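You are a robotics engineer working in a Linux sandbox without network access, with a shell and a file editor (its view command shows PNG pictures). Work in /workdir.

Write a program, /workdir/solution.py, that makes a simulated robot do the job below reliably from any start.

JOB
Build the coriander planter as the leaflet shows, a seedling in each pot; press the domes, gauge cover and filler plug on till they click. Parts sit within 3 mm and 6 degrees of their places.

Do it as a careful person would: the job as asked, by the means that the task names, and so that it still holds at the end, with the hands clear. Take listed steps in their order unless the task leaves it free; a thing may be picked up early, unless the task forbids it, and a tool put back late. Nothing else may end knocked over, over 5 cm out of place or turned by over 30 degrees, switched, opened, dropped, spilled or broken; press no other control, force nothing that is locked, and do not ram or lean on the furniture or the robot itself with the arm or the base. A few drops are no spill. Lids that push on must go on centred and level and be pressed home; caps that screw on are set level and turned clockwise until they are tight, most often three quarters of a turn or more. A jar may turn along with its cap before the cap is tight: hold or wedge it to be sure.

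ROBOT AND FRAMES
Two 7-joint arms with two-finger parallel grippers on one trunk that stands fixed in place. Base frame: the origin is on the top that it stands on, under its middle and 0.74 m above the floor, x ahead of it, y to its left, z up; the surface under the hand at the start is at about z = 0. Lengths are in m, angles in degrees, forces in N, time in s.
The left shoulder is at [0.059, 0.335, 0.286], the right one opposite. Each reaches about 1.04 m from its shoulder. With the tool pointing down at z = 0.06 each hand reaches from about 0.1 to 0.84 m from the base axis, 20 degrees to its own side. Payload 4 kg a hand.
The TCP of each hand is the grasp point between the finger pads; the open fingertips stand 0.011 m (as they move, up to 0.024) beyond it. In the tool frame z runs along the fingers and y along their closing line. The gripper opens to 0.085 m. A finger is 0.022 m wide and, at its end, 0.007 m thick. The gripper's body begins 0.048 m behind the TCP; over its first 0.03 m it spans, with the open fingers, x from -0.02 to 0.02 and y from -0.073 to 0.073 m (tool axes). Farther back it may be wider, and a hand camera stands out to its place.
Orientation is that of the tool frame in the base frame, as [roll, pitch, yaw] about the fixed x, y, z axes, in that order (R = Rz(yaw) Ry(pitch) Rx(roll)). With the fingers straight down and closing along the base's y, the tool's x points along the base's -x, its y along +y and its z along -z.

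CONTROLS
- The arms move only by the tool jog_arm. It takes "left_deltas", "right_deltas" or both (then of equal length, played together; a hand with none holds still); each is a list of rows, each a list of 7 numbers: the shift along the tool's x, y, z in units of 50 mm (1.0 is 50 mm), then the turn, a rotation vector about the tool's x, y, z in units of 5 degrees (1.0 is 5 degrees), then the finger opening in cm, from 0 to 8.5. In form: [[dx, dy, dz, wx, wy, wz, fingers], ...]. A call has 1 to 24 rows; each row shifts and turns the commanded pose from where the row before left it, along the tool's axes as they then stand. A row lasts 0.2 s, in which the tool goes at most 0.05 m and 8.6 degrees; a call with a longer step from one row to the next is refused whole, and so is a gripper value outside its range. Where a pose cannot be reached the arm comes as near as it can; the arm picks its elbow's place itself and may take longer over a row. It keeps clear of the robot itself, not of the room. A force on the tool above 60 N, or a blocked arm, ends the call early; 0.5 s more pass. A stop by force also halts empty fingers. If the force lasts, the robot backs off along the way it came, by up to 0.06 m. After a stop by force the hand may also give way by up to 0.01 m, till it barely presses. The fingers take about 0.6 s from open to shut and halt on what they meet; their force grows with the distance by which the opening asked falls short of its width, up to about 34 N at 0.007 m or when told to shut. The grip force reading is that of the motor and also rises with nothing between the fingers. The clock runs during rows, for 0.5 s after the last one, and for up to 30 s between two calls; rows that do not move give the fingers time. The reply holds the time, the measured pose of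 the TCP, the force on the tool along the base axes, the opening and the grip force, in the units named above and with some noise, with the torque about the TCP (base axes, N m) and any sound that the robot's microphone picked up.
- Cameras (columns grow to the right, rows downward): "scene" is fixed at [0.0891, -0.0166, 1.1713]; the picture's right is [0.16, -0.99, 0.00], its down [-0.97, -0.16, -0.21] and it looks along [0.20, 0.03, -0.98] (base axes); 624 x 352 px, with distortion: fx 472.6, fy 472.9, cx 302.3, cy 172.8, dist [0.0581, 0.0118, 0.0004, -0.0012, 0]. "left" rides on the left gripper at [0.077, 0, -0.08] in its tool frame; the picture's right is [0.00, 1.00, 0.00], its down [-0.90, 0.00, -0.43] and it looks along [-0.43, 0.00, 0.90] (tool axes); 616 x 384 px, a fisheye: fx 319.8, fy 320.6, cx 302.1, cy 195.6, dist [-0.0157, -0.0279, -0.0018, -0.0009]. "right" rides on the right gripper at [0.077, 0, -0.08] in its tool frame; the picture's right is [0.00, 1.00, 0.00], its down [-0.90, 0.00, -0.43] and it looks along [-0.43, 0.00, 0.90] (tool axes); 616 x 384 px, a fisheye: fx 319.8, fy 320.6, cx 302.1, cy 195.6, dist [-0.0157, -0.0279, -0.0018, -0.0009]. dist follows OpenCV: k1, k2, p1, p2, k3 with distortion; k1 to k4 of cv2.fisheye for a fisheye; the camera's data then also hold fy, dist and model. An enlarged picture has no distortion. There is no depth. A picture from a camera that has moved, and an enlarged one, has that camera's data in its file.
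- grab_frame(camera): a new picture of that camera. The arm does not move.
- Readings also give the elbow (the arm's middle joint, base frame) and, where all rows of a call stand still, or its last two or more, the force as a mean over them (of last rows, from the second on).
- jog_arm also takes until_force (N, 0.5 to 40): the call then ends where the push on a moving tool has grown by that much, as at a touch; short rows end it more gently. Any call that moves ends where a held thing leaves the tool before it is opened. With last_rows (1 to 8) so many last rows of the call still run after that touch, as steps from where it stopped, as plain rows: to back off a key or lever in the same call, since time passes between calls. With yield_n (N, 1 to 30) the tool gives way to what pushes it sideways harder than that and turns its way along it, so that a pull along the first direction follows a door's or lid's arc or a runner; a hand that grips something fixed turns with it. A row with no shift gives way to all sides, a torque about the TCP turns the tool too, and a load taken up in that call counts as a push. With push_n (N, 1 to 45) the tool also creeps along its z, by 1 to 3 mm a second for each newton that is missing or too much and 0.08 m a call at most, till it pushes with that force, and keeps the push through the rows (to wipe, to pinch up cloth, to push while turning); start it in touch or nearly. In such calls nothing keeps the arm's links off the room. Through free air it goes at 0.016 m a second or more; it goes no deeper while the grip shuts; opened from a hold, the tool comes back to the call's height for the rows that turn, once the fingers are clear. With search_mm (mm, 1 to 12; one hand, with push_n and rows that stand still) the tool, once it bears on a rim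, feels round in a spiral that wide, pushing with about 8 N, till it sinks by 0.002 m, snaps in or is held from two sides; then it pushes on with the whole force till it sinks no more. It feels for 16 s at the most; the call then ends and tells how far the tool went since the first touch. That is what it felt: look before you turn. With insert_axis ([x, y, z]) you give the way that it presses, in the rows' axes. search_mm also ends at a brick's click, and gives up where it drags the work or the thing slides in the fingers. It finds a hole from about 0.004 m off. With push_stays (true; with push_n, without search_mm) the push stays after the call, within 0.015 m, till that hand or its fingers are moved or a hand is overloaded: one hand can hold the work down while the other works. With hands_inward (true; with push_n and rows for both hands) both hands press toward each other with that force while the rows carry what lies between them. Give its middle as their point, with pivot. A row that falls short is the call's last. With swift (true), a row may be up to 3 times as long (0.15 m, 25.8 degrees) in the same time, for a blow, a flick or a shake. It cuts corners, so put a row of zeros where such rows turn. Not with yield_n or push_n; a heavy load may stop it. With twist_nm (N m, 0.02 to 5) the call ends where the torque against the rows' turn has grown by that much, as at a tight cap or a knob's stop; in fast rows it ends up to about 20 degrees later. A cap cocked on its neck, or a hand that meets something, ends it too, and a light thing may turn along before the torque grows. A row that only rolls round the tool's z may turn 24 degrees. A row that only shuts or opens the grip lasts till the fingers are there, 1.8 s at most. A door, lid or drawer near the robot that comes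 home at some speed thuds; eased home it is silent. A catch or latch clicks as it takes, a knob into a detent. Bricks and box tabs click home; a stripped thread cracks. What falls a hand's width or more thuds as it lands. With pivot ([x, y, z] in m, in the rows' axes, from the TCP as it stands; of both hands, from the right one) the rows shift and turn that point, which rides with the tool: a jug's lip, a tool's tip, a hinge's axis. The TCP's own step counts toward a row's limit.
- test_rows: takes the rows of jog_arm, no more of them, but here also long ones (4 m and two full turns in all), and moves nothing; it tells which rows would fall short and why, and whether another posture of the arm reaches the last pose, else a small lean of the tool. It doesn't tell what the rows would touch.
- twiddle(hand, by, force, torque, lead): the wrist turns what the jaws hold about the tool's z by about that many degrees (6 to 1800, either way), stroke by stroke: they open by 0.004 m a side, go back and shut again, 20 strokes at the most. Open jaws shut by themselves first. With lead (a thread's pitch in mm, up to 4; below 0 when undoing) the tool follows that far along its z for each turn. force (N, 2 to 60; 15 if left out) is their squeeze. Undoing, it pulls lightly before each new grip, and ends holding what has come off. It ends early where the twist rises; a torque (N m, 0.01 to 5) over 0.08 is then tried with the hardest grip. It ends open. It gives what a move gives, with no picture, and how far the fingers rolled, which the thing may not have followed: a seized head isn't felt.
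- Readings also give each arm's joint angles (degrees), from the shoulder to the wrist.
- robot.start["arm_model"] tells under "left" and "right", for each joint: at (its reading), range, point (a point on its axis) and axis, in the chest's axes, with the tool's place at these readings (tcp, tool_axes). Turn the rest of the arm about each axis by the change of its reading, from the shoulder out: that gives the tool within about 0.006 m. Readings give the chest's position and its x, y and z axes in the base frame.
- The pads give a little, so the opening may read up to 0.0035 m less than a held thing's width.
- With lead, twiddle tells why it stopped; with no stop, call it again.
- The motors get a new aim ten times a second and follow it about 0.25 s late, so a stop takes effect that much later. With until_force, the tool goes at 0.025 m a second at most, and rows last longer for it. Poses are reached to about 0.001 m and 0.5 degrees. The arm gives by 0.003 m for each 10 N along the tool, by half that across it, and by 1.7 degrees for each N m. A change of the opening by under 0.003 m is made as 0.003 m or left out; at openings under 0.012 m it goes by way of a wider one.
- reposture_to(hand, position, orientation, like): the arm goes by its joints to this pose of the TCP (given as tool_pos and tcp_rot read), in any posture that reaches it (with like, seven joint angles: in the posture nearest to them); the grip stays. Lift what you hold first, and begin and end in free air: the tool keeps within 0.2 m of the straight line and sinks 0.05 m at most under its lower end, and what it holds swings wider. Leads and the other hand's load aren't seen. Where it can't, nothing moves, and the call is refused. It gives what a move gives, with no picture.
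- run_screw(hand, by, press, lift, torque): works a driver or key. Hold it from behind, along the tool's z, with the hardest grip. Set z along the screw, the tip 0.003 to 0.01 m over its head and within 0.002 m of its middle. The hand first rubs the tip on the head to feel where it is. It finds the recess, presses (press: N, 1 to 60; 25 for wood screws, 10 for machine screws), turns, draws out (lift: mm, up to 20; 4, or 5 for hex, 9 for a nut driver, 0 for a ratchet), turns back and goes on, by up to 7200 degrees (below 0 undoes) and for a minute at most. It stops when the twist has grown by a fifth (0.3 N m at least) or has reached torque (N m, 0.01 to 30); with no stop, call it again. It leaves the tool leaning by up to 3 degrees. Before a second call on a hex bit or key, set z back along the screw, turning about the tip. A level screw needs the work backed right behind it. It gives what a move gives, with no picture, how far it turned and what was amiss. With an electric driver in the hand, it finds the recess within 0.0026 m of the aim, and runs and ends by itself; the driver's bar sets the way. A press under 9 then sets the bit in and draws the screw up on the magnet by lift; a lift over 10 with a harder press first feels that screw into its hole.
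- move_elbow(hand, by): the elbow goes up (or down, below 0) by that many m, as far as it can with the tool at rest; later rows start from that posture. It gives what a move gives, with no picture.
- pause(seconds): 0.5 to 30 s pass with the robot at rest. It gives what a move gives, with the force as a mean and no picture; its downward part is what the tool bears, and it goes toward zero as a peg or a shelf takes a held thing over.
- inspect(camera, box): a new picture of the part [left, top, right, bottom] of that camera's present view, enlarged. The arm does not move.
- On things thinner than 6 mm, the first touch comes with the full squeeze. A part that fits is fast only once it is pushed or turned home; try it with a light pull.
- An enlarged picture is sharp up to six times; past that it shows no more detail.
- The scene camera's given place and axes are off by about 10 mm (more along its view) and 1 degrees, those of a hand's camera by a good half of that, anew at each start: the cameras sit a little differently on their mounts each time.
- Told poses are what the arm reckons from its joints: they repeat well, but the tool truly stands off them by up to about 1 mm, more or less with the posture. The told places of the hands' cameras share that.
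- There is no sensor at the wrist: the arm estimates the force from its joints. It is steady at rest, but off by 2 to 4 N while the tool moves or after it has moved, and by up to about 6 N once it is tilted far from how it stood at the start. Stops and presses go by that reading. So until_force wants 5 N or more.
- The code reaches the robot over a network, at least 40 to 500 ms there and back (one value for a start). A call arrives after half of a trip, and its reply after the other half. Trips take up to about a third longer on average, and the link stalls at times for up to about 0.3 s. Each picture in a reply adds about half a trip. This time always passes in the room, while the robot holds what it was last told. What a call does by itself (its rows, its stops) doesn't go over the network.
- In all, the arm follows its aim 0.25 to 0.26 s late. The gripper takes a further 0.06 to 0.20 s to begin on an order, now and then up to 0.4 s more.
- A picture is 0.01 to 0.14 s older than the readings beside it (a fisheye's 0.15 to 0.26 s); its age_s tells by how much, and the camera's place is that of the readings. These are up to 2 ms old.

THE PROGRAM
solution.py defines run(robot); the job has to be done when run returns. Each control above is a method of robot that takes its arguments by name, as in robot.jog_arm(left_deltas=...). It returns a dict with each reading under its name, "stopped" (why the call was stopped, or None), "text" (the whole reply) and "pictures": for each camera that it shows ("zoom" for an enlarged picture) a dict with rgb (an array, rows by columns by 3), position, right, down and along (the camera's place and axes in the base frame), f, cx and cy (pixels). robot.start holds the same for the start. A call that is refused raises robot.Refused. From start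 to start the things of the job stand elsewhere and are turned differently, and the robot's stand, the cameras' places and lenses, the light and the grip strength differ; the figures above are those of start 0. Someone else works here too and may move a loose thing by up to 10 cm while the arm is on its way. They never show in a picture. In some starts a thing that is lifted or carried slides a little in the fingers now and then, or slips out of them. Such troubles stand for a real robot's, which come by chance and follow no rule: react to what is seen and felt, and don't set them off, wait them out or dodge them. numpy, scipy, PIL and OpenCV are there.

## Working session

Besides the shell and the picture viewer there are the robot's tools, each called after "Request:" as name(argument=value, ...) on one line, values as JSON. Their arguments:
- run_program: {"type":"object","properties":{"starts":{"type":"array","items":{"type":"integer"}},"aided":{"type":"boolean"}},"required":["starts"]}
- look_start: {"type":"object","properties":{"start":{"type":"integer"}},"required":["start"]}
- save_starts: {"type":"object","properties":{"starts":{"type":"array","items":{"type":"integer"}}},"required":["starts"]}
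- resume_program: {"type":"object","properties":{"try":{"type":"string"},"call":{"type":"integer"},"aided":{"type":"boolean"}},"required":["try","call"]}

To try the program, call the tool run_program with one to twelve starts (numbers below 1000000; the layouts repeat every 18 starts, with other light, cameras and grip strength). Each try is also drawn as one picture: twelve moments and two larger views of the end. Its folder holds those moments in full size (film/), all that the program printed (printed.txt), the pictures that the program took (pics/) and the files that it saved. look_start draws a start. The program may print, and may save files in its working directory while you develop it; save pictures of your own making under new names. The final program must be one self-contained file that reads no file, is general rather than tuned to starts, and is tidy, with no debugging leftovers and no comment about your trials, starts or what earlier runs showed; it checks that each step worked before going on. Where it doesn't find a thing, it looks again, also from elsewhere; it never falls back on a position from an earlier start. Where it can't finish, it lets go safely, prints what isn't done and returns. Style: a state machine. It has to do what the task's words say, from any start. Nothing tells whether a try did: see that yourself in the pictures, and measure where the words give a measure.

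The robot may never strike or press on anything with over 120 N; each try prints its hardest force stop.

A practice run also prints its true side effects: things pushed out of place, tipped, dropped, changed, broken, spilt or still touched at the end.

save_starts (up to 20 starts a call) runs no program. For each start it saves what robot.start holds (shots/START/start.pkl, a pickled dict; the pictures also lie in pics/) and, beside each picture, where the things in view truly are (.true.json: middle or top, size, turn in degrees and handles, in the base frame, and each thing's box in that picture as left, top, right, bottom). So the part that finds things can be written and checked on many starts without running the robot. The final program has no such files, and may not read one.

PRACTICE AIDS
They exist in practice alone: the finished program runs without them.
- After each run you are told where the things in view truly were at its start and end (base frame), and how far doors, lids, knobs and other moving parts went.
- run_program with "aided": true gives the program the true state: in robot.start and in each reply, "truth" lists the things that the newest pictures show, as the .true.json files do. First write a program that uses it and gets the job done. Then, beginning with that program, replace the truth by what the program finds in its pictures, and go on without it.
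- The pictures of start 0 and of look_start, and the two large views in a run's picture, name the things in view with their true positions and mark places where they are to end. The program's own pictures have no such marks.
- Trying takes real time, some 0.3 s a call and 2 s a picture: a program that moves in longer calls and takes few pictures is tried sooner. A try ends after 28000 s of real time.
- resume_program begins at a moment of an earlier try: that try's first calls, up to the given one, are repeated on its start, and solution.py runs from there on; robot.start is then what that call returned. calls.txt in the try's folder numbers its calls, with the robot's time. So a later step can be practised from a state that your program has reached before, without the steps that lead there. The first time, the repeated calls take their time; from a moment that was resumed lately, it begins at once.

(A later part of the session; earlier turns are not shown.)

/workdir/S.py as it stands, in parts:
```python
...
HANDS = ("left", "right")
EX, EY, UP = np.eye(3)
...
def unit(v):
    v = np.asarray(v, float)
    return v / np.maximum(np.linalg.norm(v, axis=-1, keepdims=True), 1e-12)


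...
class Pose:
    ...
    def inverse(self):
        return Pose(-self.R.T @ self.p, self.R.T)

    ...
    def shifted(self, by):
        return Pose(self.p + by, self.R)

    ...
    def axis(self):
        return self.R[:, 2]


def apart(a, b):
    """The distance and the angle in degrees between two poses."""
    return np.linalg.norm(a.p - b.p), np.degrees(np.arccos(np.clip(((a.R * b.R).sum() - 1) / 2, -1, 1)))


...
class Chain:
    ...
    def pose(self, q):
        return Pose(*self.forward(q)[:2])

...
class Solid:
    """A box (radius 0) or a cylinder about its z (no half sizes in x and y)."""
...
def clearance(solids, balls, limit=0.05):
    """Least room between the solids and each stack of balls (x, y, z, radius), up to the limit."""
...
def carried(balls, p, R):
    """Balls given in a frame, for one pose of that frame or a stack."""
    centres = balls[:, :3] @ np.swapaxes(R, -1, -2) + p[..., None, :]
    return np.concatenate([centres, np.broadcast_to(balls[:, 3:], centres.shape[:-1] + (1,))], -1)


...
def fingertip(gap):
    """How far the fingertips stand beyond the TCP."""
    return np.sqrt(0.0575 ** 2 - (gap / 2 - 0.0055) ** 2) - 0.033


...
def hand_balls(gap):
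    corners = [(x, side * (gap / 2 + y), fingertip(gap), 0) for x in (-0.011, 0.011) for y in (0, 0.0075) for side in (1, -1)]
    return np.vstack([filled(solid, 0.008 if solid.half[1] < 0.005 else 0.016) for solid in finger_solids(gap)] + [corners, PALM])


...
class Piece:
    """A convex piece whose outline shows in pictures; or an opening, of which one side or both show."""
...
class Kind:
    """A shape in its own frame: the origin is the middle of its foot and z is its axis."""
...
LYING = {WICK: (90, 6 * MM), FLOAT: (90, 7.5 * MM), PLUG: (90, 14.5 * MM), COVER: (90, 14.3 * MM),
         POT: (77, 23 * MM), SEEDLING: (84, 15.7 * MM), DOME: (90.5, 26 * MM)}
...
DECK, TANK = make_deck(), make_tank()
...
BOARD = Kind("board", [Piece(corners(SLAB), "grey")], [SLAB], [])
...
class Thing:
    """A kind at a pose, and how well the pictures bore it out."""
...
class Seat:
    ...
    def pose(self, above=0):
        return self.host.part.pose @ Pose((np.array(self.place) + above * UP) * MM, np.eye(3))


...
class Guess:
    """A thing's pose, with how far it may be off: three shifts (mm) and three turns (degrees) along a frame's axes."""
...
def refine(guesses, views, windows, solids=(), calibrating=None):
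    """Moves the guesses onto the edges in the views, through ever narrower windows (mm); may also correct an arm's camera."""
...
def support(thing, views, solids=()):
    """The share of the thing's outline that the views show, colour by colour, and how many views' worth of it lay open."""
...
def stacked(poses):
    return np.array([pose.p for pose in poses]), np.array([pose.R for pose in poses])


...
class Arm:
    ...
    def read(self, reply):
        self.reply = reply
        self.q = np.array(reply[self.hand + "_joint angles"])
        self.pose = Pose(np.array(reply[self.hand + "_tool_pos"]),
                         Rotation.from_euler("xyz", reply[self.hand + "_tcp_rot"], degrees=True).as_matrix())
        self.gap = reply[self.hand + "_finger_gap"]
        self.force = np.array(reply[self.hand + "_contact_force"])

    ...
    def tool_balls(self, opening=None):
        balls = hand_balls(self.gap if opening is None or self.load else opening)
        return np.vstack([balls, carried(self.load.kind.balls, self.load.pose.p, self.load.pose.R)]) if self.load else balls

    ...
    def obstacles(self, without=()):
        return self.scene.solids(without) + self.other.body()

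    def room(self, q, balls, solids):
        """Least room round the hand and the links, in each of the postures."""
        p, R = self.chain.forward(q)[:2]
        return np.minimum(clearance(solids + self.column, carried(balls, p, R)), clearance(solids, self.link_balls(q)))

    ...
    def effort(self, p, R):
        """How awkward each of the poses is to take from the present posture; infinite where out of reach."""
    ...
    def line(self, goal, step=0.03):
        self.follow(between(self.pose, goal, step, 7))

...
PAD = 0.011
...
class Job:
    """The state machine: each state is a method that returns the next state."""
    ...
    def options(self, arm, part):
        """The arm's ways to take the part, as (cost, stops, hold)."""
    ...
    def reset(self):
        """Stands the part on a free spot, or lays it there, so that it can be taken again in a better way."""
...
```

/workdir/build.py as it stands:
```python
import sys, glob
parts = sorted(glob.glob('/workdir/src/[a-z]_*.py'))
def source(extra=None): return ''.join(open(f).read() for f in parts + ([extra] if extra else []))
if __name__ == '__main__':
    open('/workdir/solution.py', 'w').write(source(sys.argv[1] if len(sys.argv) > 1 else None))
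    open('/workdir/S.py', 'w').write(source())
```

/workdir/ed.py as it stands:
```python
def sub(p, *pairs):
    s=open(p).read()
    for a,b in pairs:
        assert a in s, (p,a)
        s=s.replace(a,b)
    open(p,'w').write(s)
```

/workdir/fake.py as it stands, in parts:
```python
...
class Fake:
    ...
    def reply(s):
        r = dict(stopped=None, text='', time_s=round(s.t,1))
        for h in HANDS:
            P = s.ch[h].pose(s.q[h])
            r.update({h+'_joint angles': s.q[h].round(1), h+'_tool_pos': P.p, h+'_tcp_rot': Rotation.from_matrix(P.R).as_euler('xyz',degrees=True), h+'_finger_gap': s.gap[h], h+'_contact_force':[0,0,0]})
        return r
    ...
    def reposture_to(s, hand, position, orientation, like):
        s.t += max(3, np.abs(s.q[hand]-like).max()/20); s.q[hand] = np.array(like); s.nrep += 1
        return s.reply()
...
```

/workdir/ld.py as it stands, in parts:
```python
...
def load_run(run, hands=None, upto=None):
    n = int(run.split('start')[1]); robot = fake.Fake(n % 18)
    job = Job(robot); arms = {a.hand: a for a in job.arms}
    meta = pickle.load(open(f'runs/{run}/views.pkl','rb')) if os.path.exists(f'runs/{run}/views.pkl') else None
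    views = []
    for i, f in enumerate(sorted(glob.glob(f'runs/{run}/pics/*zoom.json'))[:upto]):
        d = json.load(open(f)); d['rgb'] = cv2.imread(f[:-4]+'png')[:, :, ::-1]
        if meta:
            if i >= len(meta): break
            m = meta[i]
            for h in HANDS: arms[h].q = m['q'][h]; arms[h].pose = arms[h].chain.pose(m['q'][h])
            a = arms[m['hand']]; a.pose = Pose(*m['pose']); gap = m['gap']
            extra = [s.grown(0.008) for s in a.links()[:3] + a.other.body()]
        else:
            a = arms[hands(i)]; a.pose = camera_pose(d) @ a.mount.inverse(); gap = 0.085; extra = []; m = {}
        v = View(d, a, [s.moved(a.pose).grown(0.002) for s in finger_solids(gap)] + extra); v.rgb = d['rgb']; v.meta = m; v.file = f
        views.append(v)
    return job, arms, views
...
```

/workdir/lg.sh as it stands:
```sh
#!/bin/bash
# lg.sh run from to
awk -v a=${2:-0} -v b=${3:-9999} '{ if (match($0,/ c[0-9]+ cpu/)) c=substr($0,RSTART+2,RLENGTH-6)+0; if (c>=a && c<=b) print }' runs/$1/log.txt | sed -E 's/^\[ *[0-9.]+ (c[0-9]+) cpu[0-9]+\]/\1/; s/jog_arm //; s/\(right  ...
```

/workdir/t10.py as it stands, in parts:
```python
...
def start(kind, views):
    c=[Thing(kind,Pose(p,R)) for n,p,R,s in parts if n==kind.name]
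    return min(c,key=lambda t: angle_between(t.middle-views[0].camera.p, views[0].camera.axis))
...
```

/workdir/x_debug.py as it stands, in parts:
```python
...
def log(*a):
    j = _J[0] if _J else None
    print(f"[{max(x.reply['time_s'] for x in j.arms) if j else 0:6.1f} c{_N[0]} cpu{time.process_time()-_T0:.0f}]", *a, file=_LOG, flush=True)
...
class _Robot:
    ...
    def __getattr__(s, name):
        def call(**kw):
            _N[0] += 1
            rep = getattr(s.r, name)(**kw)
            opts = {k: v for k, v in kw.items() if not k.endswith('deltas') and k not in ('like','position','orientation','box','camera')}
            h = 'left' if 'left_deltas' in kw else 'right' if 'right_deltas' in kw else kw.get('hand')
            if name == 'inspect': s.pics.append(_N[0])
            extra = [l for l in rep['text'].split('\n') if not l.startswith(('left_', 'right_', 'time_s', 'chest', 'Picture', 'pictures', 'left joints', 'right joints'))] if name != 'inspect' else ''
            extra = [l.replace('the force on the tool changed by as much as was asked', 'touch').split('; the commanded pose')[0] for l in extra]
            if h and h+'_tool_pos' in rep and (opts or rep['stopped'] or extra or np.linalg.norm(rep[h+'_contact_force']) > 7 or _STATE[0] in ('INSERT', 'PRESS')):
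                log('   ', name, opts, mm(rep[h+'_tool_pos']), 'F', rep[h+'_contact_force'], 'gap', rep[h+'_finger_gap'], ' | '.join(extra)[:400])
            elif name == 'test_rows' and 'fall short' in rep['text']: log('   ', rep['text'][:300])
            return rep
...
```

View /workdir/start0/pics/000_scene.png

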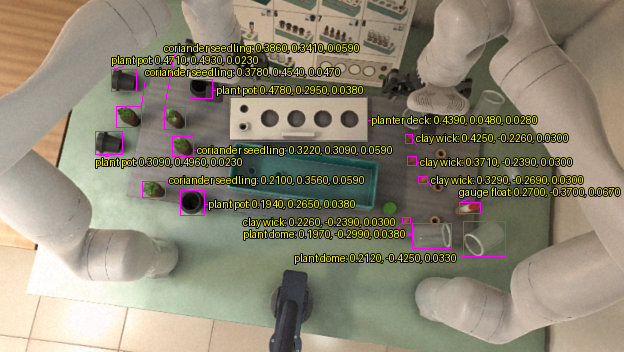

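```bash
cd /workdir && grep -n -E "held pot|in hand|let go|check|seat " runs/014_start25/log.txt | sed -n '/held pot/,$p' | head -40 | cut -c1-190; ls runs/014_start25/o*hand*; cat ov.py mont.py crop.py
```

```text
153:[ 428.9 c199 cpu78]     held pot@[418, 241, 38] ax[-0.0, -0.0, 1.0] b0.93 gap 42.0 w 46.7 open 62.7 cost 0.1 tilt 0 slant 0 foot [0.0, -0.0, 62.9] ax [-0.  0. -1.]
155:[ 432.7 c201 cpu78]     seat [289.7, 42.3, 49.8] yaw -89.66
156:[ 432.7 c202 cpu79]     in hand foot [-12.8, 0.5, 67.6] ax [ 0.216 -0.002 -0.976] b0.51
158:[ 435.2 c204 cpu79]     seat [289.9, 42.2, 49.8] yaw -89.66
159:[ 435.2 c204 cpu79]     in hand foot [-10.9, 0.3, 67.9] ax [ 0.168 -0.002 -0.986] b0.48
162:[ 440.3 c206 cpu79]     let go [290.1, 41.6, 78.9] rel seat [0.6, 0.2, 29.0]
166:[ 443.7 c209 cpu79]     check [-0.2, -0.4, -0.2] tilt 0.4 b0.23
172:[ 468.2 c220 cpu86]     held pot@[293, 154, 37] ax[-0.0, 0.0, 1.0] b0.93 gap 43.1 w 46.7 open 62.7 cost 0.0 tilt 0 slant 0 foot [0.0, 0.0, 62.9] ax [ 0.  0. -1.]
175:[ 475.2 c224 cpu88]     seat [290.0, -24.0, 49.8] yaw -89.63
176:[ 475.2 c225 cpu88]     in hand foot [0.5, -0.3, 63.6] ax [-0.013  0.001 -1.   ] b0.40
178:[ 477.7 c227 cpu88]     seat [289.9, -24.1, 49.7] yaw -89.66
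179:[ 477.7 c227 cpu89]     in hand foot [0.4, -0.5, 64.2] ax [-0.014  0.002 -1.   ] b0.38
183:[ 487.5 c230 cpu89]     let go [289.9, -24.7, 49.7] rel seat [0.6, 0.1, 0.1]
187:[ 490.8 c233 cpu89]     check [0.0, 0.4, 0.0] tilt 0.2 b0.65
195:[ 518.7 c246 cpu96]     seat [289.8, 42.0, 53.7] yaw -89.67
196:[ 518.7 c247 cpu97]     in hand foot [0.7, 0.5, 68.4] ax [-0.019 -0.005 -1.   ] b0.51
201:[ 525.0 c251 cpu97]     in hand foot [-2.6, 0.2, 68.7] ax [ 0.027 -0.003 -1.   ] b0.93
203:[ 530.3 c253 cpu97]     let go [450.2, 43.0, 11.1] rel seat [-0.1, 160.0, -42.6]
214:[ 564.5 c271 cpu104]     in hand foot [-0.4, 0.8, 68.2] ax [-0.017 -0.003 -1.   ] b0.74
216:[ 569.3 c273 cpu104]     let go [450.1, 42.4, 11.2] rel seat [0.6, 159.9, -42.6]
227:[ 604.0 c291 cpu111]     in hand foot [-1.8, 0.9, 68.1] ax [-0.008 -0.003 -1.   ] b0.75
229:[ 609.1 c293 cpu111]     let go [450.0, 42.5, 11.6] rel seat [0.4, 159.8, -42.1]
240:[ 644.0 c311 cpu119]     in hand foot [0.3, 0.4, 68.4] ax [-0.016 -0.003 -1.   ] b0.77
242:[ 649.0 c313 cpu119]     let go [450.0, -16.8, 11.4] rel seat [59.7, 159.4, -42.3]
253:[ 685.1 c331 cpu126]     in hand foot [-1.6, 0.0, 68.2] ax [-0.001 -0.    -1.   ] b0.75
255:[ 690.1 c333 cpu126]     let go [450.1, -17.8, 13.1] rel seat [60.8, 159.6, -40.6]
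263:[ 719.8 c348 cpu133]     seat [290.2, 42.0, 53.8] yaw -89.70
264:[ 719.8 c349 cpu133]     in hand foot [2.9, -0.0, 67.5] ax [-0.107 -0.    -0.994] b0.64
runs/014_start25/o052_hand.jpg
runs/014_start25/o054_hand.jpg
runs/014_start25/o072_hand.jpg
runs/014_start25/o074_hand.jpg
runs/014_start25/o095_hand.jpg
runs/014_start25/o097_hand.jpg
runs/014_start25/o118_hand.jpg
runs/014_start25/o120_hand.jpg
runs/014_start25/o140_hand.jpg
runs/014_start25/o158_hand.jpg
runs/014_start25/o176_hand.jpg
runs/014_start25/o179_hand.jpg
runs/014_start25/o202_hand.jpg
runs/014_start25/o204_hand.jpg
runs/014_start25/o225_hand.jpg
runs/014_start25/o227_hand.jpg
runs/014_start25/o247_hand.jpg
runs/014_start25/o251_hand.jpg
runs/014_start25/o271_hand.jpg
runs/014_start25/o291_hand.jpg
runs/014_start25/o311_hand.jpg
runs/014_start25/o331_hand.jpg
runs/014_start25/o349_hand.jpg
"""Offline helpers on saved surveys."""
import pickle, time, glob, json, cv2, numpy as np
from S import *
import fake
from mont import mont
def load(run):
    d = pickle.load(open(f'/workdir/runs/{run}/survey.pkl','rb'))
    scene = Scene(); robot = fake.Fake(d['start'])
    arms = {h: Arm(robot,h,scene) for h in HANDS}; arms['left'].other, arms['right'].other = arms['right'], arms['left']
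    views = []
    for v in d['views']:
        for h in HANDS: arms[h].q = v['q'][h]; arms[h].pose = arms[h].chain.pose(v['q'][h])
        a = arms[v['hand']]; a.pose = Pose(*v['pose'])
        views.append(View(v['picture'], a, [s.moved(a.pose).grown(0.002) for s in finger_solids(v['gap'])] + [s.grown(0.008) for s in a.links()[:3] + a.other.body()]))
        views[-1].rgb = v['picture']['rgb']
    return scene, arms, views, robot
COL = {'wick':(0,0,255),'float':(255,0,255),'filler plug':(0,255,255),'gauge cover':(255,255,0),'pot':(0,255,0),'seedling':(255,128,0),'dome':(0,128,255)}
def draw(view, things, solids=(), s=1, normals=False, gain=None, texts=None):
    im = view.rgb[:,:,::-1].astype(np.float32); im = np.clip(im*(gain or max(1,120/im.mean())),0,255).astype(np.uint8)
    im = cv2.resize(im,None,fx=s,fy=s,interpolation=cv2.INTER_CUBIC)
    for k,t in enumerate(things):
        eye = view.camera.p
        P,T,_ = outline(t.kind, t.pose.local(eye), 60 if t.kind.round and s==1 and view.f<600 else 200); P = t.pose.apply(P); keep = ~hidden(view.blockers+list(solids),P,eye)
        uv = (view.project(P[keep])+0.5)*s-0.5
        c = COL.get(t.kind.name,(0,0,255))
        if not len(uv): continue
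        N = view.normals(P[keep], T[keep]@t.pose.R.T)
        for (u,v),n in zip(uv,N):
            if abs(u)<5000 and abs(v)<5000:
                cv2.circle(im,(int(u*8),int(v*8)),7,c,-1,cv2.LINE_AA,3)
                if normals: cv2.line(im,(int(u),int(v)),(int(u+6*n[0]),int(v+6*n[1])),c,1)
        if texts and np.abs(uv.mean(0)).max()<5000: cv2.putText(im,texts[k],tuple(int(x) for x in uv.mean(0)),0,0.45,(255,255,255),1)
    return im
import sys, cv2, numpy as np
def mont(files, out, cols=3, size=520, rot=False):
    ims=[]
    for f in files:
        im=cv2.imread(f) if isinstance(f,str) else f
        if rot: im=im[::-1,::-1].copy()
        s=size/im.shape[1]
        im=cv2.resize(im,(size,int(im.shape[0]*s)),interpolation=cv2.INTER_AREA if s<1 else cv2.INTER_CUBIC)
        if isinstance(f,str): cv2.putText(im,f.split('/')[-1][:-4],(5,18),0,0.55,(0,0,255),2)
        ims.append(im)
    H=max(i.shape[0] for i in ims)
    ims=[np.pad(i,((0,H-i.shape[0]),(0,0),(0,0))) for i in ims]
    while len(ims)%cols: ims.append(np.zeros_like(ims[0]))
    cv2.imwrite(out,np.vstack([np.hstack(ims[i:i+cols]) for i in range(0,len(ims),cols)]))
if __name__=='__main__':
    mont(sys.argv[4:], sys.argv[1], int(sys.argv[2]), abs(int(sys.argv[3])), int(sys.argv[3])<0)
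"""crop.py out run:call:kind ... : enlarged crops round the scene's parts of a kind"""
from ld import *
import sys
KINDS={k.name:k for k in list(LYING)+[DECK]}
def things(m): return [Thing(KINDS[n],Pose(p,R),b) for n,p,R,b in m['scene']['loose']] if m['scene'] else []
def crop(v, t, half=0.04, size=360, dots=()):
    uv = v.project(t.middle); r = half*v.f/np.linalg.norm(t.middle-v.camera.p); s = size/2/r
    M = np.array([[s,0,size/2-s*uv[0]],[0,s,size/2-s*uv[1]]])
    im = cv2.warpAffine(v.rgb[:,:,::-1].astype(np.float32), M, (size,size), flags=cv2.INTER_CUBIC); im = np.clip(im*max(1,110/im.mean()),0,255).astype(np.uint8)
    for k,d in enumerate(dots):
        P = d.pose.apply(outline(d.kind, d.pose.local(v.camera.p), 70)[0])
        for u in v.project(P)@M[:,:2].T+M[:,2]: cv2.circle(im,(int(u[0]*8),int(u[1]*8)),8,[(0,0,255),(255,0,255),(0,255,255)][k%3],-1,cv2.LINE_AA,3)
    return im
if __name__=='__main__':
    ims=[]
    for a in sys.argv[2:]:
        run,calls,kind = a.split(':'); job,arms,views = load_run(run)
        for v in views:
            if str(v.meta['call']) in calls.split(','):
                v.arm.correction = v.meta['cor']
                for t in things(v.meta):
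                    if kind in t.kind.name and v.frames(t.middle): ims += [crop(v,t), crop(v,t,dots=[t])]
    mont(ims, sys.argv[1], 4, 360)
```

```bash
cd /workdir && python3 mont.py tmp/a.jpg 3 520 runs/014_start25/o202_hand.jpg runs/014_start25/o225_hand.jpg runs/014_start25/o227_hand.jpg runs/014_start25/o247_hand.jpg runs/014_start25/o271_hand.jpg runs/014_start25/o349_hand.jpg
```

```text
(no output)
```

View /workdir/tmp/a.jpg

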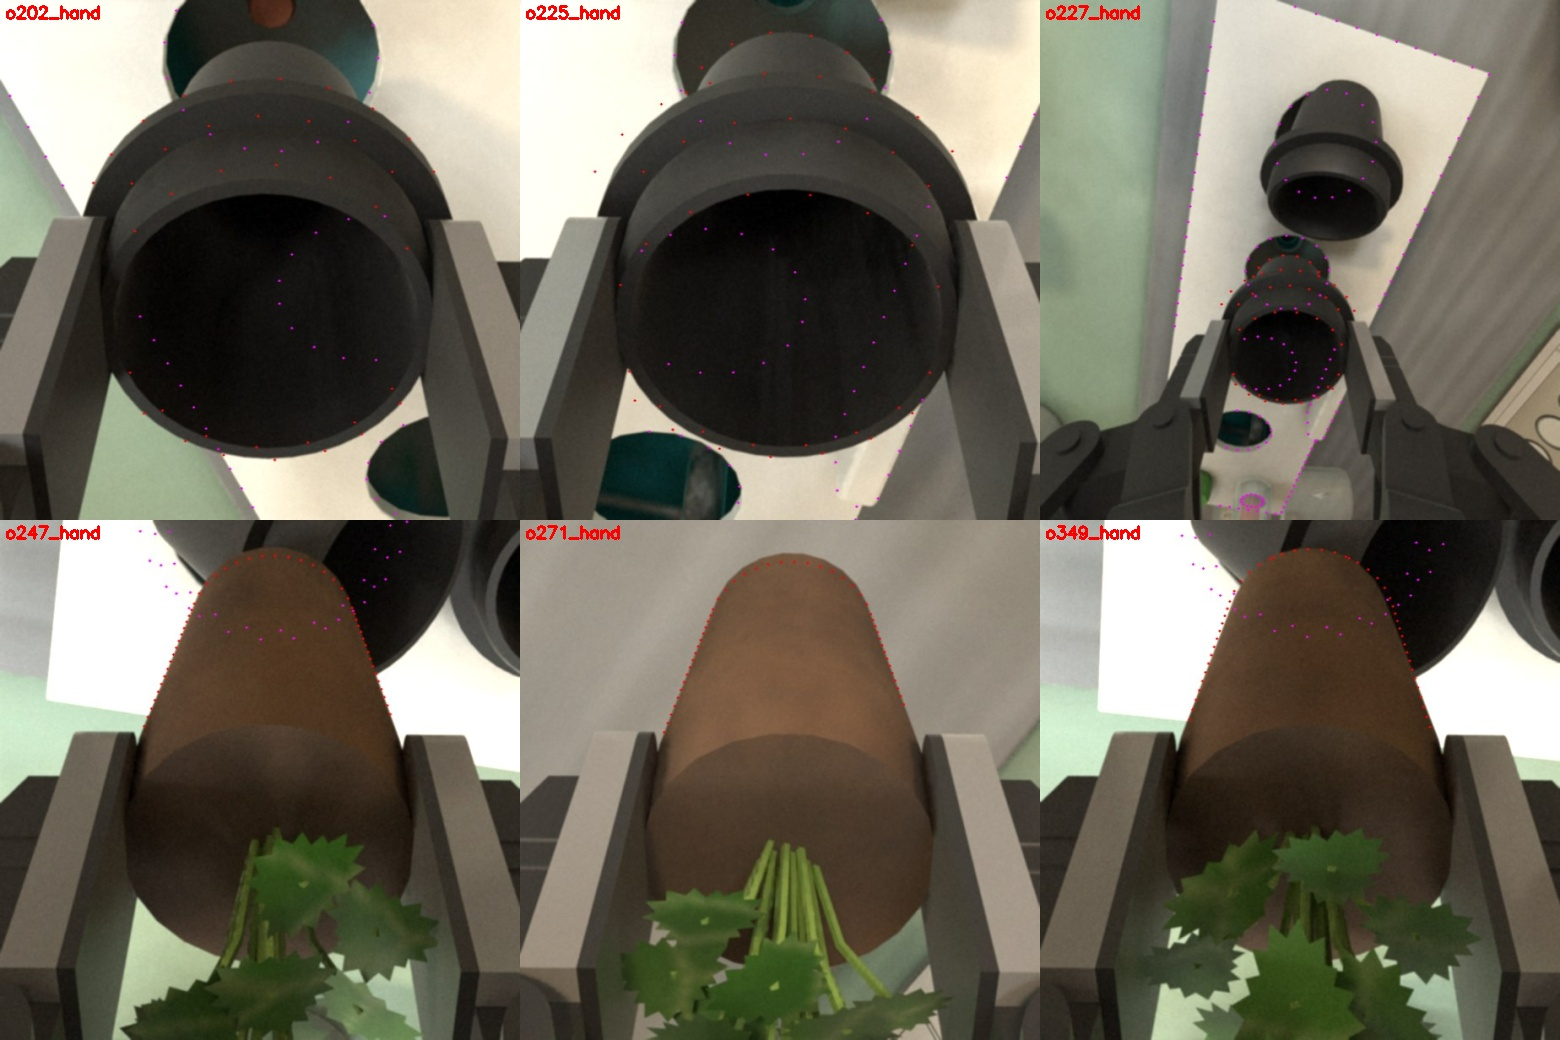

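```bash
cd /workdir && cat > t15.py <<'EOF'
from ld import *
import sys, copy
KINDS={k.name:k for k in list(LYING)+[DECK]}
def squeezed(kind, ry, rx=1):
    pieces=[Piece(p.points*(rx,ry,1),p.colour,p.opening,p.side) for p in kind.pieces]
    return Kind(kind.name,pieces,kind.solids,[Solid(s.pose,s.half,s.radius*ry) for s in kind.opaque],kind.skin)
name=sys.argv[1]
for run in sys.argv[2:]:
    job,arms,views=load_run(run)
    first=None
    for i,v in enumerate(views):
        m=v.meta
        if not m['load']: first=None
        if m['load'] and m['load'][0]==name and v.f>800:
            v.arm.correction=m['cor']; tool=Pose(*m['pose']); kind=KINDS[name]
            load=Pose(*m['load'][1:])
            if first is None: first=load
            load=first
            ax=load.axis; x=unit(np.cross(EY,ax)); load=Pose(load.p,np.stack([x,np.cross(ax,x),ax],1))
            pads = tool @ Pose(UP * (fingertip(m['gap']) - PAD), np.eye(3))
            out=[]
            for ry,rx in ((1,1),(.98,1),(.96,1),(.94,1),(.92,1),(.90,1),(.94,1.02),(.92,1.03)):
                t=Thing(squeezed(kind,ry,rx),tool@load)
                f,=refine([Guess(t,pads,(3,.7,2,.7,4,.7))],[v],(5,3,2,1.2,.8))
                l=tool.inverse()@f.pose
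                out.append(f"{ry}/{rx}: {support(f,[v])[0]:.2f} x{(l.p-load.p)[0]*1000:.1f} z{(l.p-load.p)[2]*1000:.1f} p{np.degrees(l.axis[0]-load.axis[0]):.1f}")
            print(run[-2:],m['call'],f"gap {m['gap']*1000:.1f}",' | '.join(out))
EOF
export OMP_NUM_THREADS=1 OPENBLAS_NUM_THREADS=1; timeout 500 python3 t15.py pot 014_start19 014_start22 014_start24 014_start25
```

```text
19 208 gap 42.9 1/1: 0.38 x0.8 z0.5 p-0.4 | 0.98/1: 0.40 x0.6 z0.7 p-0.3 | 0.96/1: 0.46 x0.4 z1.0 p-0.3 | 0.94/1: 0.50 x0.5 z0.8 p-0.1 | 0.92/1: 0.53 x0.8 z0.2 p0.1 | 0.9/1: 0.52 x1.1 z-0.1 p0.1 | 0.94/1.02: 0.51 x-0.1 z1.8 p-0.4 | 0.92/1.03: 0.40 x0.2 z0.3 p0.1
19 229 gap 42.1 1/1: 0.36 x-0.3 z0.6 p-0.1 | 0.98/1: 0.36 x-0.5 z0.9 p-0.2 | 0.96/1: 0.47 x-0.6 z0.9 p-0.1 | 0.94/1: 0.50 x-0.5 z0.7 p0.1 | 0.92/1: 0.49 x-0.1 z0.1 p0.1 | 0.9/1: 0.45 x0.2 z-0.1 p-0.0 | 0.94/1.02: 0.52 x-1.1 z1.7 p-0.4 | 0.92/1.03: 0.51 x-0.8 z1.0 p-0.2
22 219 gap 43.6 1/1: 0.38 x0.6 z-1.0 p0.5 | 0.98/1: 0.44 x0.4 z1.4 p-0.4 | 0.96/1: 0.53 x0.3 z1.6 p-0.5 | 0.94/1: 0.55 x0.6 z1.2 p-0.5 | 0.92/1: 0.61 x0.9 z0.6 p-0.2 | 0.9/1: 0.63 x1.5 z-0.1 p-0.3 | 0.94/1.02: 0.55 x-0.0 z2.1 p-0.6 | 0.92/1.03: 0.46 x0.7 z-0.4 p-0.2
22 252 gap 43.6 1/1: 0.34 x0.8 z-0.5 p-0.2 | 0.98/1: 0.31 x1.0 z-1.0 p0.0 | 0.96/1: 0.45 x0.3 z1.6 p-0.3 | 0.94/1: 0.53 x0.3 z1.6 p-0.2 | 0.92/1: 0.54 x0.7 z1.0 p0.1 | 0.9/1: 0.54 x1.3 z0.2 p-0.1 | 0.94/1.02: 0.39 x0.7 z-0.3 p-0.4 | 0.92/1.03: 0.47 x0.5 z-0.2 p0.3
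24 195 gap 42.1 1/1: 0.34 x0.5 z1.3 p-0.2 | 0.98/1: 0.40 x0.5 z1.3 p-0.3 | 0.96/1: 0.47 x0.4 z1.4 p-0.2 | 0.94/1: 0.51 x0.6 z1.2 p-0.1 | 0.92/1: 0.53 x0.9 z0.7 p-0.0 | 0.9/1: 0.55 x1.3 z0.1 p0.1 | 0.94/1.02: 0.53 x0.0 z2.1 p-0.4 | 0.92/1.03: 0.53 x0.2 z1.6 p-0.3
24 216 gap 41.8 1/1: 0.30 x1.5 z-0.1 p-0.8 | 0.98/1: 0.34 x1.6 z-0.6 p-0.3 | 0.96/1: 0.37 x1.5 z-0.6 p-0.1 | 0.94/1: 0.35 x1.9 z-0.9 p-0.2 | 0.92/1: 0.51 x1.0 z1.7 p-0.4 | 0.9/1: 0.51 x1.3 z1.0 p-0.1 | 0.94/1.02: 0.40 x1.2 z0.1 p-0.6 | 0.92/1.03: 0.33 x1.0 z0.5 p-0.7
25 202 gap 42.0 1/1: 0.40 x-0.5 z-0.6 p-0.2 | 0.98/1: 0.40 x-0.7 z1.0 p-0.0 | 0.96/1: 0.47 x-0.9 z1.1 p0.2 | 0.94/1: 0.52 x-0.7 z1.0 p0.1 | 0.92/1: 0.53 x-0.4 z0.5 p0.2 | 0.9/1: 0.55 x-0.0 z0.0 p0.2 | 0.94/1.02: 0.39 x-0.6 z-0.4 p0.1 | 0.92/1.03: 0.47 x-0.6 z-0.4 p0.5
25 225 gap 43.1 1/1: 0.37 x0.2 z0.7 p-0.4 | 0.98/1: 0.35 x0.4 z0.7 p-0.5 | 0.96/1: 0.47 x0.1 z0.9 p-0.5 | 0.94/1: 0.51 x0.3 z0.7 p-0.4 | 0.92/1: 0.54 x0.6 z0.3 p-0.3 | 0.9/1: 0.46 x0.9 z-0.1 p-0.3 | 0.94/1.02: 0.55 x-0.3 z1.6 p-0.7 | 0.92/1.03: 0.46 x0.1 z0.3 p-0.3
```

```bash
cd /workdir && grep -n -i -E "refus" runs/014_start21/calls.txt runs/014_start22/calls.txt | head -5 | cut -c1-600; sed -n 168,176p runs/014_start21/calls.txt | cut -c1-400; W=220 ./lg.sh 014_start21 112 124;  W=220 ./lg.sh 014_start21 160 174; ls scenes
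```

```text
168 428.6 s jog_arm
169 430.8 s jog_arm
170 434.5 s jog_arm
171 436.8 s jog_arm
172 439.9 s jog_arm
173 442.1 s jog_arm
174 445.2 s jog_arm
175 447.4 s jog_arm
176 450.6 s jog_arm
c114 GRASP left filler plug@[250, -328, 24] ax[-0.0, 0.0, 1.0] b0.75
c119 {'until_force': 9} [250.0, -324.7, 43.7] F [-1.3, 0.9, 0.3] gap 0.0452 
c120 shut 28.8 35.1
c121 held filler plug@[250, -328, 24] ax[-0.0, 0.0, 1.0] b0.75 gap 28.8 w 29.4 open 45.4 cost 5.1 tilt 20 slant 20 foot [-6.8, 0.0, 31.6] ax [ 0.342 0. -0.94 ]
c121 RESET left 
c121 SETBACK reset the left arm finds no clear way
c121 RECOVER left 
c122 RESET left 
c122 SETBACK reset the left arm finds no clear way
c122 RECOVER left 
c123 RESET left 
c161 reposture_to {'hand': 'right'} [546.2, -95.7, 502.3] F [0.1, -0.5, -0.3] gap 0.0853 
c162 reposture_to {'hand': 'right'} [206.0, -265.8, 249.8] F [0.2, 0.2, -0.2] gap 0.0853 
c167 {'until_force': 9} [159.8, -246.9, 27.2] F [-0.8, 0.4, 1.2] gap 0.0452 
c168 shut 29.3 34.7
c169 held gauge cover@[149, -241, 14] ax[0.92, -0.38, 0.01] b0.74 gap 29.3 w 29.5 open 45.5 cost 4.0 tilt 44 slant 45 foot [18.9, 0.0, 36.2] ax [-0.707 0. -0.707]
c169 RESET right 
c171 SETBACK reset the right arm refused a change of posture
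c171 RECOVER right 
c172 RESET right 
c174 SETBACK reset the right arm refused a change of posture
c174 RECOVER right 
0.pkl
1.pkl
11.pkl
12.pkl
14.pkl
15.pkl
16.pkl
17.pkl
2.pkl
3.pkl
4.pkl
5.pkl
6.pkl
7.pkl
8.pkl
9.pkl
```

```bash
cd /workdir && python3 - <<'EOF'
from ed import sub
sub('x_debug.py',("            rep = getattr(s.r, name)(**kw)\n","""            try: rep = getattr(s.r, name)(**kw)
            except s.Refused as e:
                _N[0] -= 1; log('REFUSED', name, str(e)[:500], {k: np.round(v, 3).tolist() for k, v in kw.items() if k in ('like', 'position', 'orientation')}, [a.q.tolist() for a in _J[0].arms]); raise
"""))
EOF
cat > rp.py <<'EOF'
"""Restores a job on the kinematic robot from a snap of a run."""
import pickle, numpy as np, S, fake
from S import *
KINDS={k.name:k for k in list(LYING)+[DECK]}
def restore(run, call):
    n=int(run.split('start')[1]); start=pickle.load(open(f'runs/{run}/start.pkl','rb')); robot=fake.Fake(start); j=Job(robot)
    m=[m for m in pickle.load(open(f'runs/{run}/views.pkl','rb')) if m['call']<=call][-1]; d=m['scene']
    j.scene.board=Thing(BOARD,Pose(*d['board']))
    for s,f in zip(j.scene.seats,d['fitted']): s.part=f and Thing(s.kind,Pose(*f))
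    j.scene.loose=[Thing(KINDS[k],Pose(p,R),b) for k,p,R,b in d['loose']]
    for a in j.arms: robot.q[a.hand]=np.array(m['q'][a.hand]); a.correction=d['cor'][a.hand]
    robot.gap[m['hand']]=m['gap']
    for a in j.arms: a.read(robot.reply())
    j.arm=j.arms[HANDS.index(m['hand'])]; j.seat=j.scene.seats[m['seat']]
    return j,robot,m
EOF
cat > t16.py <<'EOF'
from rp import *
import sys
j,robot,m=restore(sys.argv[1],int(sys.argv[2])); arm=j.arm
part=min([p for p in j.scene.loose if p.kind is j.seat.kind],key=lambda p:np.linalg.norm(p.middle-arm.pose.p))
hold=min(j.options(arm,part),key=lambda o:apart(o[1][0],arm.pose)[0]*500+apart(o[1][0],arm.pose)[1])[2]
arm.line(hold.tool); arm.opening=hold.width; j.scene.loose.remove(part); arm.hold,arm.load=hold,Thing(part.kind,hold.tool.inverse()@part.pose); arm.line(arm.pose.shifted(0.05*UP))
print(arm.hand,arm.q,arm.pose.p,hold.cost,'other',arm.other.q,arm.other.pose.p)
f=Arm.first_reachable
def fr(self,options,opening=None,tries=10):
    costs=np.array([o[0] for o in options])
    cl=clearance(self.obstacles() + self.column, carried(self.tool_balls(opening), *stacked([o[1][0] for o in options])))
    ef=[self.effort(*stacked([stops[end] for _, stops, _ in options])) for end in range(len(options[0][1]))]
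    print(len(options),'finite',np.isfinite(costs).sum(),'clear',(cl>0.004).sum(),'effort',[np.isfinite(e).sum() for e in ef], 'room now', self.room(self.q,self.tool_balls(),self.obstacles()))
    return f(self,options,opening,tries)
Arm.first_reachable=fr
r=Arm.route
def rr(self,stops,opening=None,by_joints=False):
    out=r(self,stops,opening,by_joints)
    solids, balls, goal = self.obstacles(), self.tool_balls(opening), stops[0]
    free=(self.joint_route if by_joints else self.jog_route)(stops,solids,lambda p:True)
    print('  route',goal.p.round(3),goal.axis.round(2),by_joints,bool(out),'ignoring obstacles',bool(free)); return out
Arm.route=rr
try: getattr(j,sys.argv[3])()
except Setback as e: print(e)
except Exception as e: print('went on', type(e))
EOF
export OMP_NUM_THREADS=1 OPENBLAS_NUM_THREADS=1; python3 build.py x_debug.py; timeout 100 python3 t16.py 014_start21 118 reset | head -40; W=200 ./lg.sh 014_start18 108 122;  W=200 ./lg.sh 014_start18 172 182
```

```text
left [ 56.1  53.3 -30.2  74.1  29.   39.9  -3.1] [ 0.24974394 -0.32393087  0.09385447] 4.975333533856188 other [-150.8  -21.4 -108.7   61.6  -27.7   96.   -97.8] [ 0.52340944 -0.41000367  0.48125178]
137 finite 137 clear 137 effort [np.int64(130), np.int64(131), np.int64(126)] room now 0.03844605102600628
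  route [ 0.448 -0.028  0.094] [ 0.17 -0.3  -0.94] False False ignoring obstacles True
  route [ 0.449 -0.028  0.094] [ 0.06 -0.34 -0.94] False False ignoring obstacles True
  route [ 0.446 -0.031  0.094] [ 0.32 -0.12 -0.94] False False ignoring obstacles True
  route [ 0.447 -0.029  0.094] [ 0.26 -0.22 -0.94] False False ignoring obstacles True
  route [ 0.451 -0.028  0.094] [-0.06 -0.34 -0.94] False False ignoring obstacles True
  route [0.448 0.032 0.094] [ 0.17 -0.3  -0.94] False False ignoring obstacles True
  route [0.446 0.028 0.094] [ 0.34 -0.   -0.94] False False ignoring obstacles True
  route [ 0.471 -0.108  0.094] [-0.06 -0.34 -0.94] False False ignoring obstacles True
  route [0.453 0.091 0.094] [-0.26 -0.22 -0.94] False False ignoring obstacles False
  route [0.449 0.084 0.094] [ 0.06  0.34 -0.94] False False ignoring obstacles True
  route [0.454 0.088 0.094] [-0.34  0.   -0.94] False False ignoring obstacles False
  route [0.452 0.024 0.094] [-0.17  0.3  -0.94] False False ignoring obstacles True
  route [ 0.448 -0.028  0.094] [ 0.17 -0.3  -0.94] True False ignoring obstacles True
  route [ 0.449 -0.028  0.094] [ 0.06 -0.34 -0.94] True False ignoring obstacles True
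  route [ 0.446 -0.031  0.094] [ 0.32 -0.12 -0.94] True False ignoring obstacles True
  route [0.411 0.212 0.094] [-0.06 -0.34 -0.94] False False ignoring obstacles True
  route [ 0.447 -0.029  0.094] [ 0.26 -0.22 -0.94] True False ignoring obstacles True
  route [ 0.451 -0.028  0.094] [-0.06 -0.34 -0.94] True False ignoring obstacles True
  route [0.448 0.032 0.094] [ 0.17 -0.3  -0.94] True False ignoring obstacles True
  route [0.446 0.028 0.094] [ 0.34 -0.   -0.94] True False ignoring obstacles True
  route [ 0.252 -0.208  0.094] [-0.17 -0.3  -0.94] False True ignoring obstacles True
went on <class 'KeyError'>
c108 APPROACH left filler plug@[249, -198, 24] ax[0.0, 0.0, 1.0] b0.82
c112 GRASP left filler plug@[248, -199, 24] ax[-0.0, 0.0, 1.0] b0.72
c117 {'until_force': 9} [248.1, -198.4, 48.0] F [-0.2, -2.2, -1.4] gap 0.0451 
c118 shut 28.7 39.8
c119 held filler plug@[248, -199, 24] ax[0.0, -0.0, 1.0] b0.72 gap 28.7 w 29.4 open 45.4 cost 0.0 tilt 0 slant 0 foot [0.0, -0.0, 35.8] ax [-0. 0. -1.]
c119 CARRY left 
c119 SETBACK carry the left arm finds no clear way
c119 RECOVER left 
c120 RESET left 
c120 SETBACK reset the left arm finds no clear way
c120 RECOVER left 
c121 RESET left 
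c174 GRASP right gauge cover@[448, -117, 25] ax[0.51, -0.86, 0.03] b0.83
c179 {'until_force': 9} [457.4, -121.8, 44.5] F [0.1, 0.3, 2.8] gap 0.0458 
c180 shut 29.7 40.3
c181 held gauge cover@[449, -117, 25] ax[0.5, -0.87, 0.04] b0.83 gap 29.7 w 29.5 open 45.5 cost 5.0 tilt 28 slant 63 foot [23.1, -0.0, 33.4] ax [-0.891 0. -0.454]
c181 RESET right 
c181 SETBACK reset the right arm finds no clear way
c181 RECOVER right 
c182 RESET right 
c182 SETBACK reset the right arm finds no clear way
c182 RECOVER right 
```

```bash
cd /workdir && export OMP_NUM_THREADS=1 OPENBLAS_NUM_THREADS=1; cat > t17.py <<'EOF'
from rp import *
import sys
j,robot,m=restore(sys.argv[1],int(sys.argv[2])); arm=j.arm
part=min([p for p in j.scene.loose if p.kind is j.seat.kind],key=lambda p:np.linalg.norm(p.middle-arm.pose.p))
hold=min(j.options(arm,part),key=lambda o:apart(o[1][0],arm.pose)[0]*500+apart(o[1][0],arm.pose)[1])[2]
arm.line(hold.tool); arm.opening=hold.width; j.scene.loose.remove(part); arm.hold,arm.load=hold,Thing(part.kind,hold.tool.inverse()@part.pose); arm.line(arm.pose.shifted(0.05*UP))
r=robot.reposture_to
def rr(**kw): print('from',robot.q[arm.hand].round(0),arm.pose.p.round(3)); print({k:(np.round(v,4).tolist() if k!='hand' else v) for k,v in kw.items()}); return r(**kw)
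robot.reposture_to=rr
try: j.reset()
except Exception as e: print(type(e),e)
EOF
timeout 100 python3 t17.py 014_start21 166; W=200 ./lg.sh 014_start22 148 160
```

```text
from [ 32.  13.  38. 126. 162. -89.  -6.] [ 0.161 -0.247  0.25 ]
{'hand': 'right', 'position': [0.4521, -0.0443, 0.25], 'orientation': [-180.0, 45.0, -80.0], 'like': [9.1952, 26.5521, 0.0516, 101.3656, 128.5687, -64.7631, 119.2961]}
<class 'KeyError'> 'right'
c148 reposture_to {'hand': 'right'} [460.3, -225.6, 250.1] F [-3.6, -2.5, 1.3] gap 0.0853 
c153 {'until_force': 9} [454.6, -187.2, 38.9] F [-3.0, -2.2, -0.1] gap 0.0452 
c154 shut 28.4 33.1
c155 held gauge cover@[452, -177, 27] ax[0.18, -0.98, 0.04] b0.91 gap 28.4 w 29.5 open 45.5 cost 4.3 tilt 33 slant 55 foot [23.4, -0.0, 31.6] ax [-0.819 0. -0.574]
c155 RESET right 
c157 SETBACK reset the right arm refused a change of posture
c157 RECOVER right 
c158 RESET right 
c160 reposture_to {'hand': 'right'} [452.1, -29.9, 249.9] F [-2.5, -3.1, 0.3] gap 0.0284 
```

```bash
cd /workdir && cat > solution.py <<'EOF'
def run(robot):
    s = robot.start
    print(s['right_joint angles'], s['right_tool_pos'], s['right_tcp_rot'], s['left_joint angles'], s['left_tool_pos'])
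    for kw in [dict(position=[0.4521, -0.0443, 0.25], orientation=[-180.0, 45.0, -80.0], like=[9.1952, 26.5521, 0.0516, 101.3656, 128.5687, -64.7631, 119.2961]),
               dict(position=[0.4521, -0.0443, 0.25], orientation=[-180.0, 45.0, -80.0]),
               dict(position=[0.3, -0.2, 0.3], orientation=s['right_tcp_rot'], like=s['right_joint angles'])]:
        try:
            r = robot.reposture_to(hand='right', **kw); print('ok', r['right_joint angles']); break
        except robot.Refused as e: print('refused', e)
EOF
```

```text
(no output)
```

Request:
resume_program(try="014_start21", call=170)

```text
start 21: the program ran to its end; ended at 438 s after 3 calls; force stops 0; side effects: planter cover is still touched; picture: runs/015_start21/film.png
truly, at the start (base frame, m): planter deck middle [0.455, 0.015, 0.028], turned -90.0 degrees; clay wick middle [0.385, -0.181, 0.03], turned 104.0 degrees; plant pot middle [0.312, 0.488, 0.023], turned 23.0 degrees; coriander seedling middle [0.175, 0.18, 0.047], turned -77.0 degrees; clay wick middle [0.173, -0.361, 0.018], turned 36.0 degrees; plant pot middle [0.278, 0.298, 0.038], turned 47.0 degrees; coriander seedling middle [0.459, 0.371, 0.059], turned -90.0 degrees; clay wick middle [0.356, -0.421, 0.018], turned -128.0 degrees; plant pot middle [0.391, 0.303, 0.038], turned -108.0 degrees; coriander seedling middle [0.129, 0.26, 0.018], turned -92.0 degrees; clay wick middle [0.377, -0.115, 0.03], turned 45.0 degrees; plant pot middle [0.484, 0.275, 0.038], turned -90.0 degrees; coriander seedling middle [0.592, 0.398, 0.018], turned -92.0 degrees; gauge float middle [0.27, -0.37, 0.067], turned -90.0 degrees; plant dome middle [0.447, -0.341, 0.038], turned 106.0 degrees; plant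 dome middle [0.174, -0.025, 0.035], turned 76.0 degrees
truly, at the end (base frame, m): planter deck middle [0.291, 0.013, 0.09], turned 91.0 degrees; clay wick middle [0.385, -0.181, 0.03], turned 104.0 degrees; plant pot middle [0.312, 0.488, 0.023], turned 23.0 degrees; coriander seedling middle [0.175, 0.18, 0.047], turned -77.0 degrees; clay wick middle [0.173, -0.361, 0.018], turned 36.0 degrees; plant pot middle [0.278, 0.298, 0.038], turned 47.0 degrees; coriander seedling middle [0.459, 0.371, 0.059], turned -90.0 degrees; clay wick middle [0.295, -0.111, 0.036], turned -113.0 degrees; plant pot middle [0.391, 0.303, 0.038], turned -108.0 degrees; coriander seedling middle [0.129, 0.26, 0.018], turned -92.0 degrees; clay wick middle [0.377, -0.115, 0.03], turned 45.0 degrees; plant pot middle [0.484, 0.275, 0.038], turned -90.0 degrees; coriander seedling middle [0.592, 0.398, 0.018], turned -92.0 degrees; gauge float middle [0.265, 0.148, 0.073], turned 6.0 degrees; plant dome middle [0.447, -0.341, 0.038], turned 106.0 degrees; plant dome middle [0.174, -0.025, 0.035], turned 76.0 degrees
[30.9, 12.5, 36.9, 125.8, 162.5, -88.7, -6.9] [0.161, -0.2466, 0.2501] [180.0, -44.4, 157.2] [-11.9, 12.0, 18.8, 63.5, -5.2, 90.4, -25.7] [0.4861, 0.5295, 0.4787]
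refused it found no way there; nothing moved
refused it found no way there; nothing moved
ok [19.8, 23.8, 19.6, 95.7, 156.8, -104.2, -18.6]
```

```bash
cd /workdir && export OMP_NUM_THREADS=1 OPENBLAS_NUM_THREADS=1; python3 - <<'EOF'
from rp import *
j,robot,m=restore('014_start21',166); arm=j.arm
a=np.array([30.9, 12.5, 36.9, 125.8, 162.5, -88.7, -6.9]); b=np.array([9.1952, 26.5521, 0.0516, 101.3656, 128.5687, -64.7631, 119.2961])
legs=[]
for q in np.linspace(a,b,9):
    P=arm.chain.pose(q); print(P.p.round(3), P.axis.round(2), arm.room(q,hand_balls(0.03),j.scene.solids()).round(3))
    legs.append(dict(position=P.p.round(4).tolist(),orientation=Rotation.from_matrix(P.R).as_euler('xyz',degrees=True).round(2).tolist(),like=q.round(1).tolist()))
open('solution.py','w').write(f'''
def run(robot):
    legs={legs}
    for i in (8,7,6,5,4,3,2,1,8,7,6,5,4):
        try:
            r = robot.reposture_to(hand='right', **legs[i]); print(i,'ok', r['right_joint angles'], r['time_s'])
            if i==8: break
        except robot.Refused as e: print(i,'refused', e)
''')
EOF
```

```text
[ 0.16  -0.247  0.25 ] [-0.65  0.27 -0.71] 0.032
[ 0.197 -0.226  0.239] [-0.58  0.31 -0.75] 0.05
[ 0.235 -0.203  0.231] [-0.52  0.35 -0.78] 0.05
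[ 0.272 -0.179  0.225] [-0.46  0.4  -0.8 ] 0.05
[ 0.309 -0.153  0.223] [-0.39  0.45 -0.8 ] 0.05
[ 0.345 -0.126  0.223] [-0.32  0.51 -0.8 ] 0.05
[ 0.381 -0.098  0.228] [-0.26  0.57 -0.78] 0.05
[ 0.417 -0.071  0.237] [-0.19  0.63 -0.75] 0.05
[ 0.452 -0.044  0.25 ] [-0.12  0.7  -0.71] 0.05
```

Request:
resume_program(try="014_start21", call=170)

```text
start 21: the program ran to its end; ended at 461 s after 9 calls; force stops 0; side effects: planter cover is still touched; picture: runs/016_start21/film.png
truly, at the start (base frame, m): planter deck middle [0.455, 0.015, 0.028], turned -90.0 degrees; clay wick middle [0.385, -0.181, 0.03], turned 104.0 degrees; plant pot middle [0.312, 0.488, 0.023], turned 23.0 degrees; coriander seedling middle [0.175, 0.18, 0.047], turned -77.0 degrees; clay wick middle [0.173, -0.361, 0.018], turned 36.0 degrees; plant pot middle [0.278, 0.298, 0.038], turned 47.0 degrees; coriander seedling middle [0.459, 0.371, 0.059], turned -90.0 degrees; clay wick middle [0.356, -0.421, 0.018], turned -128.0 degrees; plant pot middle [0.391, 0.303, 0.038], turned -108.0 degrees; coriander seedling middle [0.129, 0.26, 0.018], turned -92.0 degrees; clay wick middle [0.377, -0.115, 0.03], turned 45.0 degrees; plant pot middle [0.484, 0.275, 0.038], turned -90.0 degrees; coriander seedling middle [0.592, 0.398, 0.018], turned -92.0 degrees; gauge float middle [0.27, -0.37, 0.067], turned -90.0 degrees; plant dome middle [0.447, -0.341, 0.038], turned 106.0 degrees; plant dome middle [0.174, -0.025, 0.035], turned 76.0 degrees
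truly, at the end (base frame, m): planter deck middle [0.291, 0.013, 0.09], turned 91.0 degrees; clay wick middle [0.385, -0.181, 0.03], turned 104.0 degrees; plant pot middle [0.312, 0.488, 0.023], turned 23.0 degrees; coriander seedling middle [0.175, 0.18, 0.047], turned -77.0 degrees; clay wick middle [0.173, -0.361, 0.018], turned 36.0 degrees; plant pot middle [0.278, 0.298, 0.038], turned 47.0 degrees; coriander seedling middle [0.459, 0.371, 0.059], turned -90.0 degrees; clay wick middle [0.295, -0.111, 0.036], turned -113.0 degrees; plant pot middle [0.391, 0.303, 0.038], turned -108.0 degrees; coriander seedling middle [0.129, 0.26, 0.018], turned -92.0 degrees; clay wick middle [0.377, -0.115, 0.03], turned 45.0 degrees; plant pot middle [0.484, 0.275, 0.038], turned -90.0 degrees; coriander seedling middle [0.592, 0.398, 0.018], turned -92.0 degrees; gauge float middle [0.265, 0.148, 0.073], turned 6.0 degrees; plant dome middle [0.447, -0.341, 0.038], turned 106.0 degrees; plant dome middle [0.174, -0.025, 0.035], turned 76.0 degrees
8 refused it found no way there; nothing moved
7 ok [11.2, 24.9, 3.8, 104.3, 133.1, -67.6, 103.4] 442.2
6 ok [13.3, 23.1, 7.3, 107.3, 137.7, -70.4, 87.1] 444.1
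5 ok [15.0, 21.3, 10.9, 110.4, 142.0, -73.3, 71.1] 446.0
4 ok [18.5, 19.5, 16.4, 113.4, 146.1, -76.5, 55.9] 448.0
3 ok [20.1, 17.4, 19.8, 116.7, 150.3, -79.1, 39.8] 449.9
2 ok [24.1, 15.7, 25.7, 119.8, 154.3, -82.3, 24.1] 451.9
1 ok [25.3, 14.0, 28.7, 122.5, 158.6, -85.4, 8.1] 453.8
8 ok [10.0, 26.6, 1.3, 101.5, 127.8, -65.2, 120.0] 461.0
```

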